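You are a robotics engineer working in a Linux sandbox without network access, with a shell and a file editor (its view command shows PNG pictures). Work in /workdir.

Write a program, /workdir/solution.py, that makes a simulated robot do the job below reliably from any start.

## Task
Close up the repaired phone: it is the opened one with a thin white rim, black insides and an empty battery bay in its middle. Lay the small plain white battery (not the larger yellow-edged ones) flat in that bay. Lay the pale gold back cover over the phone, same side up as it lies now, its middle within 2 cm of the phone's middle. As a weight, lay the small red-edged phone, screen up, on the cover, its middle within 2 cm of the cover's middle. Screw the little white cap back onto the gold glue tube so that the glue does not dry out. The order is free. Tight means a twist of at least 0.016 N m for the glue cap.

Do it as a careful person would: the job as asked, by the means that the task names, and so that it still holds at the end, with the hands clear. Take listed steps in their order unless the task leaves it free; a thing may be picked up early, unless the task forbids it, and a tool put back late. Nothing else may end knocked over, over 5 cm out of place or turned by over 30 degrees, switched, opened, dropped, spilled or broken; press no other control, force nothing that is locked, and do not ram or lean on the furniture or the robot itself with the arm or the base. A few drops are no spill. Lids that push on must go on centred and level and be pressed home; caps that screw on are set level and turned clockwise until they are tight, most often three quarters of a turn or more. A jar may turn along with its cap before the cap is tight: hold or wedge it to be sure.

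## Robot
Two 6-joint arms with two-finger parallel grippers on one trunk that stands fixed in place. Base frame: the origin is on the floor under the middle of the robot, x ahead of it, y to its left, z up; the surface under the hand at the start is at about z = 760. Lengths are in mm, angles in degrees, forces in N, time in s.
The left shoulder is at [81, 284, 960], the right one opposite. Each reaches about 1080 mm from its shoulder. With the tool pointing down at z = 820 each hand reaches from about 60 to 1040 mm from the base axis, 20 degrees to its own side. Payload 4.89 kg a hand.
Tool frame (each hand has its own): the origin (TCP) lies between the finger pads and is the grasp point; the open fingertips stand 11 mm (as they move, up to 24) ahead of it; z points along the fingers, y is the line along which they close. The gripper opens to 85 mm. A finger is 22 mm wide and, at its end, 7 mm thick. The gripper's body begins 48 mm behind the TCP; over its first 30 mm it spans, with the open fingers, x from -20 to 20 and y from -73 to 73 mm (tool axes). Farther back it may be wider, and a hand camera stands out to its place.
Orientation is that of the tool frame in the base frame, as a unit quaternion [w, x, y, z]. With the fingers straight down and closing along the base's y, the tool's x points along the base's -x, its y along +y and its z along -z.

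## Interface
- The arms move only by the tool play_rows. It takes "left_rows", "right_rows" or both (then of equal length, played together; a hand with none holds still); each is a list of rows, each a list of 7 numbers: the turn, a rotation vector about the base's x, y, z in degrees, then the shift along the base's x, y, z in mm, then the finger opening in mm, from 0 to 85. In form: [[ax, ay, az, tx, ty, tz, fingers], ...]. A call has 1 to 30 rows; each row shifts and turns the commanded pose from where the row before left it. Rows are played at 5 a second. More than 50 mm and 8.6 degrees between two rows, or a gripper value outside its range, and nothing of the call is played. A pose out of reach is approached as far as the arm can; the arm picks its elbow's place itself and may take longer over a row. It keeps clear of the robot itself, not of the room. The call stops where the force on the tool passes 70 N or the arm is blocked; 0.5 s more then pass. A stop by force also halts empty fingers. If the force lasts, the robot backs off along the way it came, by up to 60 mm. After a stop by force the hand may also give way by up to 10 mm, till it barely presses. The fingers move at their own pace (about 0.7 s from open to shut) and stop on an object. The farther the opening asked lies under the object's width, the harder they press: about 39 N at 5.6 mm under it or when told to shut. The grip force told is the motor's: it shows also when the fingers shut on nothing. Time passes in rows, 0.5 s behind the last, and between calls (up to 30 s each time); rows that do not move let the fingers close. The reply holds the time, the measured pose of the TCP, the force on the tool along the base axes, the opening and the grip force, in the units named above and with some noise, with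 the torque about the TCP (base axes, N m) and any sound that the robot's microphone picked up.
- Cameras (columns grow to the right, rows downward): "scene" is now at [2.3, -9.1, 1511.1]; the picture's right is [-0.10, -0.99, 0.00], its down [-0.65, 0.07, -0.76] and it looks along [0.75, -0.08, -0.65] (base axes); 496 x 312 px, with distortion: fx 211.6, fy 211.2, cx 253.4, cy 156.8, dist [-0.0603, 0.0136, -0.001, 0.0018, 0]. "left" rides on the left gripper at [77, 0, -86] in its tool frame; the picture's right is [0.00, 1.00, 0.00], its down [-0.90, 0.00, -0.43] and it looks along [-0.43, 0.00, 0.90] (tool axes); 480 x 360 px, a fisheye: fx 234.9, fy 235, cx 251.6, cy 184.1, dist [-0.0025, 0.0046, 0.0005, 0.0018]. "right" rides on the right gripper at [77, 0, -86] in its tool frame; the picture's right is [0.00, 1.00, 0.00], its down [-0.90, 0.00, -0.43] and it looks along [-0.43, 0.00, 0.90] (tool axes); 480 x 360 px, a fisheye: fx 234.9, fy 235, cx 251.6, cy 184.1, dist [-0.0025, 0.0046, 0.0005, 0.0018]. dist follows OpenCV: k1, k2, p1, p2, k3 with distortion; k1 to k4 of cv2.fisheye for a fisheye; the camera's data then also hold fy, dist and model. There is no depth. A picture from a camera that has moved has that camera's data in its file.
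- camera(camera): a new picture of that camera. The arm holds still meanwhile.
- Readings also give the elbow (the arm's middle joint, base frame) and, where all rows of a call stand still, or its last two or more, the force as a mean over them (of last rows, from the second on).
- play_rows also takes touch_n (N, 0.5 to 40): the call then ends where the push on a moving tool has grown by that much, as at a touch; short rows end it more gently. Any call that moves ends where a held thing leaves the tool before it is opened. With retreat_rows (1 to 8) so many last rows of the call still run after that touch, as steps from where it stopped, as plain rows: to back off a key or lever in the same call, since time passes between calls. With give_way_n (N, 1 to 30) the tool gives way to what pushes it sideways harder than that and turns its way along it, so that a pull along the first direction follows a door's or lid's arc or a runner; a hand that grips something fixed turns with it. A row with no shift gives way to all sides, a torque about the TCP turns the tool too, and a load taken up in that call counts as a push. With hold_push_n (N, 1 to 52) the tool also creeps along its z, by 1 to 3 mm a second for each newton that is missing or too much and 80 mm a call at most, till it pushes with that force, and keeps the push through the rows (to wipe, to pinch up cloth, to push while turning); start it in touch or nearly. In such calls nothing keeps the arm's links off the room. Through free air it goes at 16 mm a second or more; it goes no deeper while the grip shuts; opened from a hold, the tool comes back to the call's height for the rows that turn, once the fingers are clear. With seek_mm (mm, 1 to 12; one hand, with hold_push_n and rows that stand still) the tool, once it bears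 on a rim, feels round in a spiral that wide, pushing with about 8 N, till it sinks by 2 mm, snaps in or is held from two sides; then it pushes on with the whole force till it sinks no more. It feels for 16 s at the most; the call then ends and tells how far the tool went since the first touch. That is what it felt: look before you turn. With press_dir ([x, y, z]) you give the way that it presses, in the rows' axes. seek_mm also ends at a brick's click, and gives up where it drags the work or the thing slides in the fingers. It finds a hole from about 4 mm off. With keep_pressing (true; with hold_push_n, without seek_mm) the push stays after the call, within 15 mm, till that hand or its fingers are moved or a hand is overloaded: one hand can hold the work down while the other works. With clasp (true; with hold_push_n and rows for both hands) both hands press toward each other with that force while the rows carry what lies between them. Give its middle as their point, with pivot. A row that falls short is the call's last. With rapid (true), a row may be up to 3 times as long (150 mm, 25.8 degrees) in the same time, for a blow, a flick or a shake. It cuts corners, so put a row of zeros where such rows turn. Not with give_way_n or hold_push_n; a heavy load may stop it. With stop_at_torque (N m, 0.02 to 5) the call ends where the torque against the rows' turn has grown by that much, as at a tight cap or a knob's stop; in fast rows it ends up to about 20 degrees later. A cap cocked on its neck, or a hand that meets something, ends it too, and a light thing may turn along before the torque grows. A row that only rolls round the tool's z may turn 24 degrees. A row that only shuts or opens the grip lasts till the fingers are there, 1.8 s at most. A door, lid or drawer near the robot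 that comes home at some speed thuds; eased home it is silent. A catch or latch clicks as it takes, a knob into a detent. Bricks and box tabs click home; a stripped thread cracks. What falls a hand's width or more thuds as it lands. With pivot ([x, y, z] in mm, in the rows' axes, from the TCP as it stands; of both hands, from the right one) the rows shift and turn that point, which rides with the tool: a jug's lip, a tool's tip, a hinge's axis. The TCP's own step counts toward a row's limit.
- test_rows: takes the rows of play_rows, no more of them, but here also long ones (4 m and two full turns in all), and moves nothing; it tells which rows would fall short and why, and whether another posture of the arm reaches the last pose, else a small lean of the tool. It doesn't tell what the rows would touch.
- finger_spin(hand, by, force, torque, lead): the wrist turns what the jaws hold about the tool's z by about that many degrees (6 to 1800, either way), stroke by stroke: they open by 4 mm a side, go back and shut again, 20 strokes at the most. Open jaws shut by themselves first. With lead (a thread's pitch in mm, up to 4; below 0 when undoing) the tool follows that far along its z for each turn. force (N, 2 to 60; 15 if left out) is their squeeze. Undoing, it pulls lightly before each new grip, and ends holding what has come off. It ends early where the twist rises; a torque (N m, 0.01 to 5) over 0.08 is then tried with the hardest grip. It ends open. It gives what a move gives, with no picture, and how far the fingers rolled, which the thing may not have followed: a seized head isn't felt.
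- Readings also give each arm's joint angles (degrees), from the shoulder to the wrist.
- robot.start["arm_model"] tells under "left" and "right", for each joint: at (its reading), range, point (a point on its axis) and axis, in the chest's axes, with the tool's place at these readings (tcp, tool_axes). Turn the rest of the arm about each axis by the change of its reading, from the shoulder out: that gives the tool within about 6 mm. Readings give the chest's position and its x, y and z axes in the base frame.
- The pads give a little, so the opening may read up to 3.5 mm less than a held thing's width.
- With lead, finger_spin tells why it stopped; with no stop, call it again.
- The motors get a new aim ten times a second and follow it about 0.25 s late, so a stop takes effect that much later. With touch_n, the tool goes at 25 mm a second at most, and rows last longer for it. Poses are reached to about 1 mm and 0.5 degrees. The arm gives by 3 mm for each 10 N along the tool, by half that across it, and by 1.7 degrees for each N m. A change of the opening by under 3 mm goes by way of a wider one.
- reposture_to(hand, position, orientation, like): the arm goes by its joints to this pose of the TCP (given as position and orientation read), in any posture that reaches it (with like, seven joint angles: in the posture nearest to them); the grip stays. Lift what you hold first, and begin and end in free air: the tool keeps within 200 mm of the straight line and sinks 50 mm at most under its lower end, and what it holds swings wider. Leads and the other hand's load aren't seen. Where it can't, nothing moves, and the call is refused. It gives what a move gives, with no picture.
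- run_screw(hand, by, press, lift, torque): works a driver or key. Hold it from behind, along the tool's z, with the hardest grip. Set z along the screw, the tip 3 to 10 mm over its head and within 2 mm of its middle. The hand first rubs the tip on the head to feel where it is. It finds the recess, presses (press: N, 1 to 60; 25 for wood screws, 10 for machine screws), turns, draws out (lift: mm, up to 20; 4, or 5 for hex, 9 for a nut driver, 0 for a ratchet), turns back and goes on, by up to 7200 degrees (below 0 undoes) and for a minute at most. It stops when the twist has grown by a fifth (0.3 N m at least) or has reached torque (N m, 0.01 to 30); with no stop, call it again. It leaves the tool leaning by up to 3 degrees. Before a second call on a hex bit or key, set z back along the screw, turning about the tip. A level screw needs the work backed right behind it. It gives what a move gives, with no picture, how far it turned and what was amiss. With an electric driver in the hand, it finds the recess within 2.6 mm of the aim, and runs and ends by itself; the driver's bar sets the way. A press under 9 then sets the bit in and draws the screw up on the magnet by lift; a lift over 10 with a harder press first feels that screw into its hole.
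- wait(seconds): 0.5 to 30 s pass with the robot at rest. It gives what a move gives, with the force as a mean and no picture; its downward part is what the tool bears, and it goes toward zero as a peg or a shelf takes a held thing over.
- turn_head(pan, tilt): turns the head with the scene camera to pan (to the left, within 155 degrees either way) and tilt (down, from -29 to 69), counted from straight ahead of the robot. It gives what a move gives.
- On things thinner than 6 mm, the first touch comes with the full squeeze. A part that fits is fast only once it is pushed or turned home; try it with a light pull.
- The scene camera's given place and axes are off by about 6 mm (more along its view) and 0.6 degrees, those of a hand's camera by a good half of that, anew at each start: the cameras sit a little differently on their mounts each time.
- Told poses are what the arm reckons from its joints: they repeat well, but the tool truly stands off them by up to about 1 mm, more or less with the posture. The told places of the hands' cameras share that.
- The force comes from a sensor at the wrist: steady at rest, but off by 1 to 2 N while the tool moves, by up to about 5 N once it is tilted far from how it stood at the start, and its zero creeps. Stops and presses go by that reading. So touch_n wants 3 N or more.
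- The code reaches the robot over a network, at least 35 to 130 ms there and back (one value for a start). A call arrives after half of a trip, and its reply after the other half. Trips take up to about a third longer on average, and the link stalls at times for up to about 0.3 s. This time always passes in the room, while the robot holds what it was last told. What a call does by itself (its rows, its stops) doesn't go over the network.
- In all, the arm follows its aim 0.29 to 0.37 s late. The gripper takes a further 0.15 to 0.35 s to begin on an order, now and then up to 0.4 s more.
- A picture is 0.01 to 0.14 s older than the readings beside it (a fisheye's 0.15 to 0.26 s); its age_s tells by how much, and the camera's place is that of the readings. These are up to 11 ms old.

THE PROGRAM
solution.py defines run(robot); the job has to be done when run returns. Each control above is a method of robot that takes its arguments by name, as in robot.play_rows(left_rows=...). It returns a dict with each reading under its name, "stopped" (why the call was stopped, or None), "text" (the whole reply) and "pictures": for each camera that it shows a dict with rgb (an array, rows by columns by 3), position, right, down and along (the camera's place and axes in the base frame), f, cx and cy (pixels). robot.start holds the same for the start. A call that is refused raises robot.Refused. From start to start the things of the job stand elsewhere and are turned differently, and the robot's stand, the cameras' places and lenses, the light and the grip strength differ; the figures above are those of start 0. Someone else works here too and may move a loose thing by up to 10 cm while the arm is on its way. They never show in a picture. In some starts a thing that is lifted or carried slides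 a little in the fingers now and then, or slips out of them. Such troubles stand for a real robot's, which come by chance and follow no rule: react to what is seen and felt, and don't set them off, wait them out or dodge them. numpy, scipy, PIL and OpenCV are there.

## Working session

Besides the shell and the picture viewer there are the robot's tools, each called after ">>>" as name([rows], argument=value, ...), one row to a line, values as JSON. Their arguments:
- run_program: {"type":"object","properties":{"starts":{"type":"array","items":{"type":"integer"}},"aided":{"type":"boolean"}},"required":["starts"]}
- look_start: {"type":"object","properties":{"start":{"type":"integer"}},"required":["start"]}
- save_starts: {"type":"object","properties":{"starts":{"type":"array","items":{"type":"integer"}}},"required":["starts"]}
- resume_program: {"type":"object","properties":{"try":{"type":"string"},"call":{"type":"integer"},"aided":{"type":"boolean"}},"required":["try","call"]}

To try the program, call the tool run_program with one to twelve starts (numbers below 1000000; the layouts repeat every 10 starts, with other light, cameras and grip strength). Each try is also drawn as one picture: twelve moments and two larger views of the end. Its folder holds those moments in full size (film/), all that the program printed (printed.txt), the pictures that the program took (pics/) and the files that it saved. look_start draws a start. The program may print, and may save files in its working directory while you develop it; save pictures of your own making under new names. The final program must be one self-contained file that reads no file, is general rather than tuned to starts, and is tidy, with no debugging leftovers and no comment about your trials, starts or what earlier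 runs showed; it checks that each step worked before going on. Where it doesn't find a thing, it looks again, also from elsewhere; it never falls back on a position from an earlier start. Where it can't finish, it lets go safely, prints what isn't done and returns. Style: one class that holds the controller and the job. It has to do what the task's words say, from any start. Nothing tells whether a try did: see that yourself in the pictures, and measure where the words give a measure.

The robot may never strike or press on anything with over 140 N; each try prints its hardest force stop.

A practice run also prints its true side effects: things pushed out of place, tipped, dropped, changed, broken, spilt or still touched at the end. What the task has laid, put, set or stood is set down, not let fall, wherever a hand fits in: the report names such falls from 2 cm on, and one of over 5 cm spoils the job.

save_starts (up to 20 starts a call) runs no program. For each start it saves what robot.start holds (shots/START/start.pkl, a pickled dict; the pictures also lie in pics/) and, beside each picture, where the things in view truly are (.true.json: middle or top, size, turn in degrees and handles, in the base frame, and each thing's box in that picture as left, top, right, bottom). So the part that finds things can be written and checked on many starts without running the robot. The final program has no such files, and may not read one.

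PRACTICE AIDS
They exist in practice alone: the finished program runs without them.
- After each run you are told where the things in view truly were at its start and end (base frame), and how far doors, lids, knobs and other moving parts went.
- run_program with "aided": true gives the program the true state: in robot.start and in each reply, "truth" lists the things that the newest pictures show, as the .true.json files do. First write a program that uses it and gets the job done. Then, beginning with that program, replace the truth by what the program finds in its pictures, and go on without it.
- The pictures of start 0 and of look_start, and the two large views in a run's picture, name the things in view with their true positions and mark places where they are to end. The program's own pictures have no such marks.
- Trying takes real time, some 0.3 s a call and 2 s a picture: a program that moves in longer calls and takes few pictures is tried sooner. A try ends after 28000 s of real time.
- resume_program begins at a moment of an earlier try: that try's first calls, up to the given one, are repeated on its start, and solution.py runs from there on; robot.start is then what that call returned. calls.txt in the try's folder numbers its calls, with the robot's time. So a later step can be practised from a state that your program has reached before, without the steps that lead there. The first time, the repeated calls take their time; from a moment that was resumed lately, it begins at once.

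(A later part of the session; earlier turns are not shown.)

```bash
cd /workdir && wc -l src/*.py && cat src/p1.py
```

```text
  594 src/p1.py
  909 src/p2.py
 1503 total
"""Close up the repaired phone and screw the cap back onto the glue tube.

Lengths are in mm and angles in degrees. A pose is a 4 x 4 matrix in the base frame. A thing's own
frame has its origin under its middle, x along its length and z up as it normally lies.
"""
from collections import Counter, namedtuple
from itertools import product
from operator import itemgetter

import cv2
import numpy as np
from scipy.optimize import least_squares
from scipy.spatial.transform import Rotation

AHEAD, UP = np.array([1.0, 0.0, 0.0]), np.array([0.0, 0.0, 1.0])
CAMERA_AT, CAMERA_ALONG = np.array([77.0, 0.0, -86.0]), np.array([-0.43, 0.0, 0.903])  # in the tool frame
SCORE = itemgetter(0)  # of a pair of a score and what has earned it


# ---------------------------------------------------------------------------------------- poses

def pose(at=(0, 0, 0), yaw=0.0, pitch=0.0, roll=0.0):
    out = np.eye(4)
    out[:3, :3] = Rotation.from_euler('ZYX', [yaw, pitch, roll], degrees=True).as_matrix()
    out[:3, 3] = at
    return out


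def downward(at, yaw=0.0, pitch=0.0):
    """A tool pose with the fingers down. At yaw 0 the camera is on the robot's side."""
    return pose(at, yaw, 180.0 + pitch)


def shifted(frame, by):
    return pose(by) @ frame


def apply(frame, points):
    return np.asarray(points, float) @ frame[:3, :3].T + frame[:3, 3]


def relative(frame, other):
    return np.linalg.inv(frame) @ other


def heading(vector):
    return float(np.degrees(np.arctan2(vector[1], vector[0])))


def wrap(angle):
    return (angle + 180.0) % 360.0 - 180.0


def angle_between(a, b):
    return float(np.degrees(np.arccos(np.clip(np.dot(a, b), -1.0, 1.0))))


def tilt(frame):
    return angle_between(frame[:3, 2], UP)


def apart(a, b):
    """Level distance between the origins of two poses."""
    return float(np.linalg.norm(a[:2, 3] - b[:2, 3]))


def levelled(frame):
    return pose(frame[:3, 3], heading(frame[:3, 0]))


def unit(vectors):
    return vectors / (np.linalg.norm(vectors, axis=-1, keepdims=True) + 1e-9)


def fingertip(opening):
    """How far the fingertips stand ahead of the TCP: they swing on links of 57 mm."""
    return np.sqrt(57.0 ** 2 - (opening / 2 - 6.0) ** 2) - 33.0


# --------------------------------------------------------------------- what the things look like

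# Colour classes as ranges of lightness, red less green, and green less blue (see colour_map).
COLOURS = {
    'white': ((125, 999), (-8, 11), (-12, 6)),
    'beige': ((85, 999), (0, 22), (5, 25)),
    'pale': ((85, 999), (-4, 22), (-4, 25)),
    'dark': ((0, 100), (-12, 24), (-16, 20)),
    'grey': ((0, 999), (-10, 22), (-14, 18)),
    'gold': ((45, 999), (3, 70), (22, 115)),
    'blue': ((20, 150), (-14, 22), (-60, -7)),
    'reddish': ((20, 999), (24, 999), (-60, 110)),
    'red': ((30, 999), (85, 999), (-45, 15)),
}

# How red, green and blue change across an edge, outward. ANY stands for an unknown background.
ANY = (0.0, 0.0, 0.0)
LIGHTER, DARKER = (0.58, 0.58, 0.58), (-0.58, -0.58, -0.58)
YELLOWER, BLUER = (0.5, 0.3, -0.8), (-0.5, -0.3, 0.8)
REDDER, PALER = (0.82, -0.41, -0.41), (0.3, 0.5, 0.8)

# An edge point shows while the cosine between its `facing` and the way to the camera is in range.
ALWAYS, FACING, SQUARELY, GRAZING, AVERTED = (-2, 2), (0, 2), (0.45, 2), (-0.1, 0.1), (-2, 0)

# lies: the ways in which it can rest, each as its pose on a surface and the colour zones on show;
# hollow: the middle, the half sizes and the depth of a recess in its top.
Thing = namedtuple('Thing', 'name size lies edges hollow', defaults=[((0, 0), (0, 0), 0)])


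def zone(colour, z, *boxes):
    """Sample points of one colour, in boxes (x0, x1, y0, y1) at height z."""
    def spread(low, high):
        return np.linspace(low, high, int(min(5, 1 + (high - low) // 3)))
    return colour, np.array([(x, y, z) for x0, x1, y0, y1 in boxes
                             for x in spread(x0, x1) for y in spread(y0, y1)], float)


def frame_boxes(x, y):
    return (-x, x, y, y), (-x, x, -y, -y), (x, x, -y, y), (-x, -x, -y, y)


def edge_rows(points, tangent, outward, facing, shown, change):
    """Edge points, one row each: place, tangent, outward, facing, range shown, colour change, reach."""
    parts = (points, tangent, outward, facing, shown, change, [np.inf])
    return np.hstack([np.broadcast_to(p, (len(points), np.shape(p)[-1])) for p in parts])


def faint(edges):
    """Edges beside a stronger one: they are sought only once the pose is nearly known."""
    return np.column_stack([edges[:, :-1], np.full(len(edges), 1.5)])


def line(a, b, change, shown=ALWAYS, facing=None):
    """An edge from a to b; outward is to the right of that way."""
    a, b = np.array(a, float), np.array(b, float)
    count = max(3, int(np.linalg.norm(b - a) / 2.5))
    along = unit(b - a)
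    outward = unit(np.cross(along, UP))
    points = a + np.outer((np.arange(count) + 0.5) / count, b - a)
    return edge_rows(points, along, outward, outward if facing is None else facing, shown, change)


def box(x0, x1, y0, y1, z, change, shown=ALWAYS, corner=1.0):
    c = corner
    return np.vstack([line((x0 + c, y0, z), (x1 - c, y0, z), change, shown),
                      line((x1, y0 + c, z), (x1, y1 - c, z), change, shown),
                      line((x1 - c, y1, z), (x0 + c, y1, z), change, shown),
                      line((x0, y1 - c, z), (x0, y0 + c, z), change, shown)])


def spokes(axis, count):
    first = unit(np.cross(axis, (0.0, 1.0, 0.0)))
    turn = np.arange(count)[:, None] * 2 * np.pi / count
    return np.cos(turn) * first + np.sin(turn) * np.cross(axis, first)


def ring(centre, radius, change, shown=ALWAYS, facing=None, count=24):
    """A level round edge; outward is away from its middle."""
    out = spokes(UP, count)
    return edge_rows(centre + radius * out, np.cross(UP, out), out, out if facing is None else facing,
                     shown, change)


def band(centre, radius, change, axis):
    """The border of a band round a cylinder; outward is along the axis."""
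    out = spokes(axis, 32)
    return edge_rows(centre + radius * out, np.cross(axis, out), axis, out, SQUARELY, change)


def flanks(a, b, radius_a, radius_b, change):
    """The outline of a cone between two points of its axis."""
    a, b = np.array(a, float), np.array(b, float)
    out = spokes(unit(b - a), 32)
    ends = a + radius_a * out, b + radius_b * out
    along = unit(ends[1] - ends[0])
    facing = unit(out - along * np.sum(out * along, axis=1, keepdims=True))
    shares = np.linspace(0, 1, max(3, int(np.linalg.norm(b - a) / 2)))
    return np.vstack([edge_rows(ends[0] + s * (ends[1] - ends[0]), along, out, facing, GRAZING, change)
                      for s in shares])


BATTERY = Thing('battery', (64, 58, 4), [(pose(), [
    zone('white', 4, (-27, 22, -24, 24)),
    zone('gold', 4, (29.5, 29.5, -14, 25)),
    zone('white', 4, (-28, -28, -25, 25), (-28, 22, -25, -25), (-28, 22, 25, 25)),
    zone('edge', 4, *frame_boxes(32, 29)),
])], np.vstack([
    box(-32, 31.6, -28.8, 28.8, 4, ANY, AVERTED), box(-32, 31.4, -28.8, 28.8, 0, ANY, FACING),
    line((27.7, -26, 4), (27.7, 26, 4), YELLOWER),
< truncated lines 242-375 >
...   grid = np.asarray(pixels, np.float32)
    grid = grid if grid.ndim == 3 else grid[None]
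    out = cv2.remap(image, grid[..., 0], grid[..., 1], cv2.INTER_LINEAR, borderMode=cv2.BORDER_REPLICATE)
    return out if np.ndim(pixels) == 3 else out[0]


def in_sight(view, points, covers=()):
    """Which points are in the picture and hidden neither by the hand nor by (thing, pose) covers."""
    pixels = project(view, points)
    rows, columns = view.rgb.shape[:2]
    seen = ((pixels > 3) & (pixels < (columns - 4, rows - 4))).all(axis=-1)
    seen &= np.linalg.norm(pixels - view.lens[1], axis=-1) < 0.99 * view.lens[0][0]

    def crossings(frame, axis, value):
        back = np.linalg.inv(frame)
        eye, local = apply(back, view.eye[:3, 3]), apply(back, points)
        share = (value - eye[axis]) / (local[..., axis] - eye[axis] + 1e-9)
        return eye + share[..., None] * (local - eye), (share > 0) & (share < 1)

    for x in (11.0, -11.0):
        hit, before = crossings(view.tool, 0, x)
        finger = (hit[..., 2] < fingertip(view.opening) + 1) & (np.abs(hit[..., 1]) > view.opening / 2 + 0.5)
        seen &= ~(before & (finger | (hit[..., 2] < -48)))
    for thing, frame in covers:
        for z in (0.0, thing.size[2]):
            hit, before = crossings(frame, 2, z)
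            seen &= ~(before & (np.abs(hit[..., :2]) < np.array(thing.size[:2]) / 2 + 2).all(axis=-1))
    return seen


def plan_grid(centre, z, reach, step):
    """A square of points at height z; rows run along the base's x and columns along its y."""
    span = np.arange(-reach, reach + step / 2, step)
    x, y = np.meshgrid(centre[0] + span, centre[1] + span, indexing='ij')
    return np.dstack([x, y, np.full_like(x, z)])


def likeness(colour, name):
    """How well pixels of a colour map fit a colour class, from 0 to 1."""
    if name == 'vivid':
        return 1.0 - likeness(colour, 'grey')
    low, high = np.array(COLOURS[name], np.float32).T
    beyond = np.maximum(0, np.maximum(low - colour, colour - high)) / np.float32((25, 5, 4))
    return np.exp(-0.5 * np.sum(beyond ** 2, axis=-1))


def edge_map(rgb):
    """Edge strength from 0 to 1 in a plan of 2 mm to the pixel."""
    slope = np.hypot(cv2.Sobel(rgb, -1, 1, 0), cv2.Sobel(rgb, -1, 0, 1)).max(axis=2) / 8
    return np.clip(cv2.dilate(slope, np.ones((2, 2))) / (0.12 * (rgb.max(axis=2) + 40)), 0, 1)


def search(view, thing, level, centre, reach, count=4):
    """The poses, resting on `level`, at which the thing's colour zones fit best, with their scores."""
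    step, found = 2.0, []
    margin = int((np.hypot(*thing.size[:2]) / 2 + 25) / step)
    for rest, zones in thing.lies:
        zones, maps = [(name, apply(rest, points)) for name, points in zones], []
        for name, points in zones:
            grid = plan_grid(centre, level + points[:, 2].mean(), reach + margin * step, step)
            pixels = project(view, grid)
            fitness = (edge_map(sample(view.rgb, pixels)) if name == 'edge'
                       else likeness(sample(view.colour, pixels), name))
            maps.append(np.where(in_sight(view, grid), fitness, 0.3).astype(np.float32).ravel())
        seeds = np.zeros(grid.shape[:2], bool)
        stride = 1 if thing.size[1] < 30 else 2
        seeds[margin:-margin:stride, margin:-margin:stride] = True
        seeds, rows = np.flatnonzero(seeds & in_sight(view, grid)), []
        for yaw in range(0, 360, 6):
            places, score = seeds, np.ones(len(seeds))
            for (_, points), fitness in zip(zones, maps):
                cells = np.rint(apply(pose(yaw=yaw), points)[:, :2] / step).astype(int)
                share = fitness[places[:, None] + cells @ (len(grid), 1)].mean(axis=1)
                places, score = places[share > 0.15], (score * share)[share > 0.15]
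            rows.append(np.column_stack([score ** (1 / len(zones)), grid.reshape(-1, 3)[places, :2],
                                         np.full(len(score), yaw)]))
        rows = np.vstack(rows)
        for _ in range(count):
            if len(rows) and rows[:, 0].max() > 0.35:
                score, x, y, yaw = rows[rows[:, 0].argmax()]
                found.append((score, pose((x, y, level), yaw) @ rest))
                far = np.hypot(rows[:, 1] - x, rows[:, 2] - y) > max(15, thing.size[1] / 3)
                rows = rows[far | (np.abs(wrap(rows[:, 3] - yaw)) > 40) & (thing is not CAP)]
    return sorted(found, key=SCORE, reverse=True)


def lie_of(thing, frame):
    """The way of resting that is nearest to a pose: its pose on a surface and its colour zones."""
    return max(thing.lies, key=lambda lie: lie[0][2, :3] @ frame[2, :3])


def zone_score(view, thing, frame, covers=()):
    """How well the colours at a pose are the thing's, from 0 to 1."""
    shares = []
    for name, points in lie_of(thing, frame)[1]:
        points = apply(frame, points)
        seen = in_sight(view, points, covers)
        if name != 'edge' and seen.mean() > 0.4:
            shares.append(likeness(sample(view.colour, project(view, points[seen])), name).mean())
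    return float(np.prod(shares) ** (1 / len(shares))) if shares else 0.8


def find_edges(view, edges, frame, covers, reach):
    """Look across each visible model edge for the real one, up to `reach` mm away.

    Gives the model points, their normals and targets in the picture, and the edges' strengths.
    """
    points = apply(frame, edges[:, 0:3])
    tangent, outward, facing = (edges[:, i:i + 3] @ frame[:3, :3].T for i in (3, 6, 9))
    cosine = np.sum(unit(view.eye[:3, 3] - points) * facing, axis=1)
    keep = (cosine >= edges[:, 12]) & (cosine < edges[:, 13]) & (reach <= edges[:, 17])
    keep &= in_sight(view, points, covers)
    if not keep.any():
        return np.zeros((0, 3)), np.zeros((0, 2)), np.zeros((0, 2)), np.zeros(0)
    points, tangent, outward, change = points[keep], tangent[keep], outward[keep], edges[keep, 14:17]
    pixels = project(view, points)
    along = unit(project(view, points + 0.1 * tangent) - pixels)
    normal = along[:, ::-1] * (1, -1)
    normal *= np.sign(np.sum(normal * (project(view, points + 0.1 * outward) - pixels), axis=1))[:, None]
    width = max(1.5, reach * view.lens[0][0] / np.linalg.norm(points - view.eye[:3, 3], axis=1).mean())
    steps = np.arange(-np.ceil(2 * width) - 3, np.ceil(2 * width) + 4) / 2
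    across = pixels[:, None] + steps[None, :, None] * normal[:, None]
    profile = sum(sample(view.rgb, across + k * along[:, None]) for k in (-1, 0, 1)) / 3
    slope, steps = profile[:, 4:] - profile[:, :-4], steps[2:-2]
    slope /= profile.max(axis=(1, 2))[:, None, None] + 40
    response = np.where(change.any(axis=1)[:, None], np.einsum('nsc,nc->ns', slope, change),
                        np.linalg.norm(slope, axis=2))
    before, middle, after = response[:, :-2], response[:, 1:-1], response[:, 2:]
    peaks = np.where((middle >= before) & (middle > after), np.maximum(middle, 0), 0)
    i, k = np.arange(len(points)), (peaks * np.exp(-(steps[1:-1] / width) ** 2)).argmax(axis=1)
    bend = np.minimum(before[i, k] + after[i, k] - 2 * middle[i, k], -1e-6)
    offset = steps[1:-1][k] + np.clip(0.25 * (before[i, k] - after[i, k]) / bend, -0.25, 0.25)
    return edges[keep, 0:3], normal, pixels + offset[:, None] * normal, peaks[i, k]


def fit(views, thing, guess, slack, covers=(), reach=6.0):
    """Fit a thing's edges to pictures. Gives its pose and the share of its edges that were met.

    `slack` tells how far the guess may be off: three shifts and three turns, in the thing's axes.
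    """
    slack, six = np.asarray(slack, float), np.zeros(6)

    def misses(values):
        frame = guess @ nudge(values)
        return np.concatenate([np.sum((project(view, apply(frame, points)) - target) * normal, axis=1)
                               for view, (points, normal, target, _) in zip(views, matches)])

    for within in (reach, reach, 0.6 * reach, 0.4 * reach, 1.2, 1.0):
        matches = [find_edges(view, thing.edges, guess @ nudge(six), covers, within) for view in views]
        strength = np.concatenate([match[3] for match in matches])
        if len(strength) < 12:
            continue
        for _ in range(3):
            miss = misses(six)
            slopes = np.column_stack([(misses(six + 0.01 * axis) - miss) / 0.01 for axis in np.eye(6)])
            weight = np.clip(strength / 0.1, 0, 1) / (1 + (miss / (0.5 * within)) ** 2)
            normal_matrix = slopes.T @ (weight[:, None] * slopes) + np.diag(4 / slack ** 2)
            six = six - np.linalg.solve(normal_matrix, slopes.T @ (weight * miss) + 4 * six / slack ** 2)
    met = (np.abs(misses(six)) < 0.9) & (strength > 0.03)
    return guess @ nudge(six), met.sum() / max(len(met), 24)


def fit_about(views, thing, guess, slack, spread, covers=()):
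    """Like fit, but also from eight starts that lie `spread` away, for a thing that may have shifted."""
    results = [fit(views, thing, guess @ pose((x, y, 0)), slack, covers, 0.7 * spread)
               for x in (0, -spread, spread) for y in (0, -spread, spread)]
    return max(results, key=lambda result: result[1] - 0.01 * apart(result[0], guess))


FLAT = (8, 8, 0.5, 0.3, 0.3, 8)  # the slack for a thing that lies flat at a known height


def recognise(views, thing, guess, levels, support, covers):
    """How well a thing fits close pictures, from 0 to 1, and its best pose there, near a guess.

    It is sought at the given levels. Where it fits about as well lying flat at the height that
    `support` tells for a pose, that is taken.
    """
    def rated(frame, met):
        points = apply(frame, thing.edges[:, :3])
        shown = np.mean([in_sight(view, points, covers).mean() for view in views])
        colours = np.mean([zone_score(view, thing, frame, covers) for view in views])
        return met * colours * min(1.0, shown / 0.6) * (points[:, 2].min() > min(levels) - 7), frame

    def loose(start):
        slack = (8, 8, 8) + (1 if thing is CAP else 10,) * 3
        return rated(*fit(views, thing, fit(views[:1], thing, start, slack, covers)[0], slack, covers))

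    def flat(start):
        rest = lie_of(thing, start)[0]
        ground = start @ np.linalg.inv(rest)
        ground = pose((*ground[:2, 3], support(start)), heading(ground[:3, 0]))
        frame, met = fit(views, thing, ground @ rest, FLAT, covers, 3.0)
        return rated(levelled(frame @ np.linalg.inv(rest)) @ rest, met)

    found = [item for level in levels for item in search(views[0], thing, level, guess[:3, 3], 110, 3)]
    starts = [guess] + [start for _, start in sorted(found, key=SCORE, reverse=True)[:6]]
    score, frame = max(map(loose, starts), key=SCORE)
    flat_score, flat_frame = max(flat(frame), flat(guess), key=SCORE)
    return (flat_score, flat_frame) if flat_score > 0.85 * score else (score, frame)


def cloth_border(view, centre, bearing):
    """The red cloth's straight border at a bearing from a spot: a pose whose x points off it, or None."""
    grid = apply(pose(centre, bearing), plan_grid((360, 0), 0, 300, 2.0))
    seen, colour = in_sight(view, grid), sample(view.colour, project(view, grid))
    red = seen & (likeness(colour, 'red') > 0.5)
    red &= colour[..., 0] > 0.65 * colour[red, 0].sum() / max(1, red.sum())  # not the curtain's dark hem
    red = cv2.morphologyEx(red.astype(np.uint8), cv2.MORPH_OPEN, np.ones((5, 5)))
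    last, columns = len(red) - 1 - red[::-1].argmax(axis=0), np.arange(len(red))
    ends = grid[last, columns][red.any(axis=0) & seen[np.minimum(last + 8, len(red) - 1), columns]]

    def support(border):
        return np.sum(np.exp(-((ends - border[:3, 3]) @ border[:3, 0] / 4) ** 2))

    borders = [pose(end, bearing + turn) for end in ends[::5] for turn in range(-35, 36)]
    return max((border for border in borders if support(border) > 50), key=support, default=None)


def cloth_matches(views, centre, level, within):
    """Pixels that show the same spot of the patterned cloth: rows of view, view, pixel, pixel."""
    grid, half, rows = plan_grid(centre, level, 220, 1.0), 12, []
    plans = [np.ascontiguousarray(sample(view.colour, project(view, grid))[..., 1:]) for view in views]
    wide = half + within
    free = [cv2.erode(in_sight(view, grid).astype(np.uint8), np.ones((2 * wide + 5,) * 2), borderValue=0)
            for view in views]
    for i, plan in enumerate(plans[:-1]):
        vivid = cv2.blur(np.abs(plan).sum(axis=2), (2 * half + 1,) * 2) > 70
        corners = cv2.goodFeaturesToTrack(plan[..., 0].copy(), 150, 0.02, 12, mask=free[i] & vivid, blockSize=11)
        for c, r in [] if corners is None else corners[:, 0].astype(int):
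            patch = plan[r - half:r + half + 1, c - half:c + half + 1]
            for j in (j for j in range(i + 1, len(views)) if free[j][r, c]):
                window = plans[j][r - wide:r + wide + 1, c - wide:c + wide + 1]
                score = cv2.matchTemplate(window, patch, cv2.TM_CCOEFF_NORMED)
                a, b = np.unravel_index(score.argmax(), score.shape)
                if score[a, b] < 0.93 or min(a, b) == 0 or max(a, b) == 2 * within:
                    continue
                s = score[a - 1:a + 2, b - 1:b + 2].astype(float)
                mixed = (s[2, 2] + s[0, 0] - s[0, 2] - s[2, 0]) / 4
                bend = [[s[2, 1] + s[0, 1] - 2 * s[1, 1], mixed], [mixed, s[1, 2] + s[1, 0] - 2 * s[1, 1]]]
                fine = np.linalg.pinv(bend) @ [(s[2, 1] - s[0, 1]) / 2, (s[1, 2] - s[1, 0]) / 2]
                moved = grid[r, c] + (a - within - fine[0], b - within - fine[1], 0)
                rows.append((i, j, *project(views[i], grid[r, c]), *project(views[j], moved)))
    return np.array(rows).reshape(-1, 6)


def calibrate(views, centre, level, doubt):
    """How a hand camera truly sits on its mount, and the table's height, from views of the cloth.

    `doubt` tells how far the given height may be off. Gives the correction to the told camera
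    pose, the height, and how many matches agree with them.
    """
    def corrected(values):
        return [view._replace(eye=view.eye @ nudge(values)) for view in views]

    def height(values):
        return level + doubt * values[6]

    def misses(values):
        spots = np.zeros((2, len(rows), 3))
        for i, view in enumerate(corrected(values)):
            for end in (0, 1):
                mine = rows[:, end] == i
                spots[end, mine] = on_level(view, rows[mine, 2 + 2 * end:4 + 2 * end], height(values))
        return np.r_[(spots[0] - spots[1])[:, :2].ravel(), values / (20, 20, 20, 2, 2, 2, 1)]

    seven = np.zeros(7)
    for within in (16, 4):
        rows = cloth_matches(corrected(seven), centre, height(seven), within)
        seven = least_squares(misses, seven, loss='soft_l1').x
        seven = least_squares(misses, seven, loss='cauchy', f_scale=0.4).x
    agreed = int(np.sum(np.abs(misses(seven)[:-7]).reshape(-1, 2).max(axis=1, initial=0) < 0.6))
    return nudge(seven), height(seven), agreed
```

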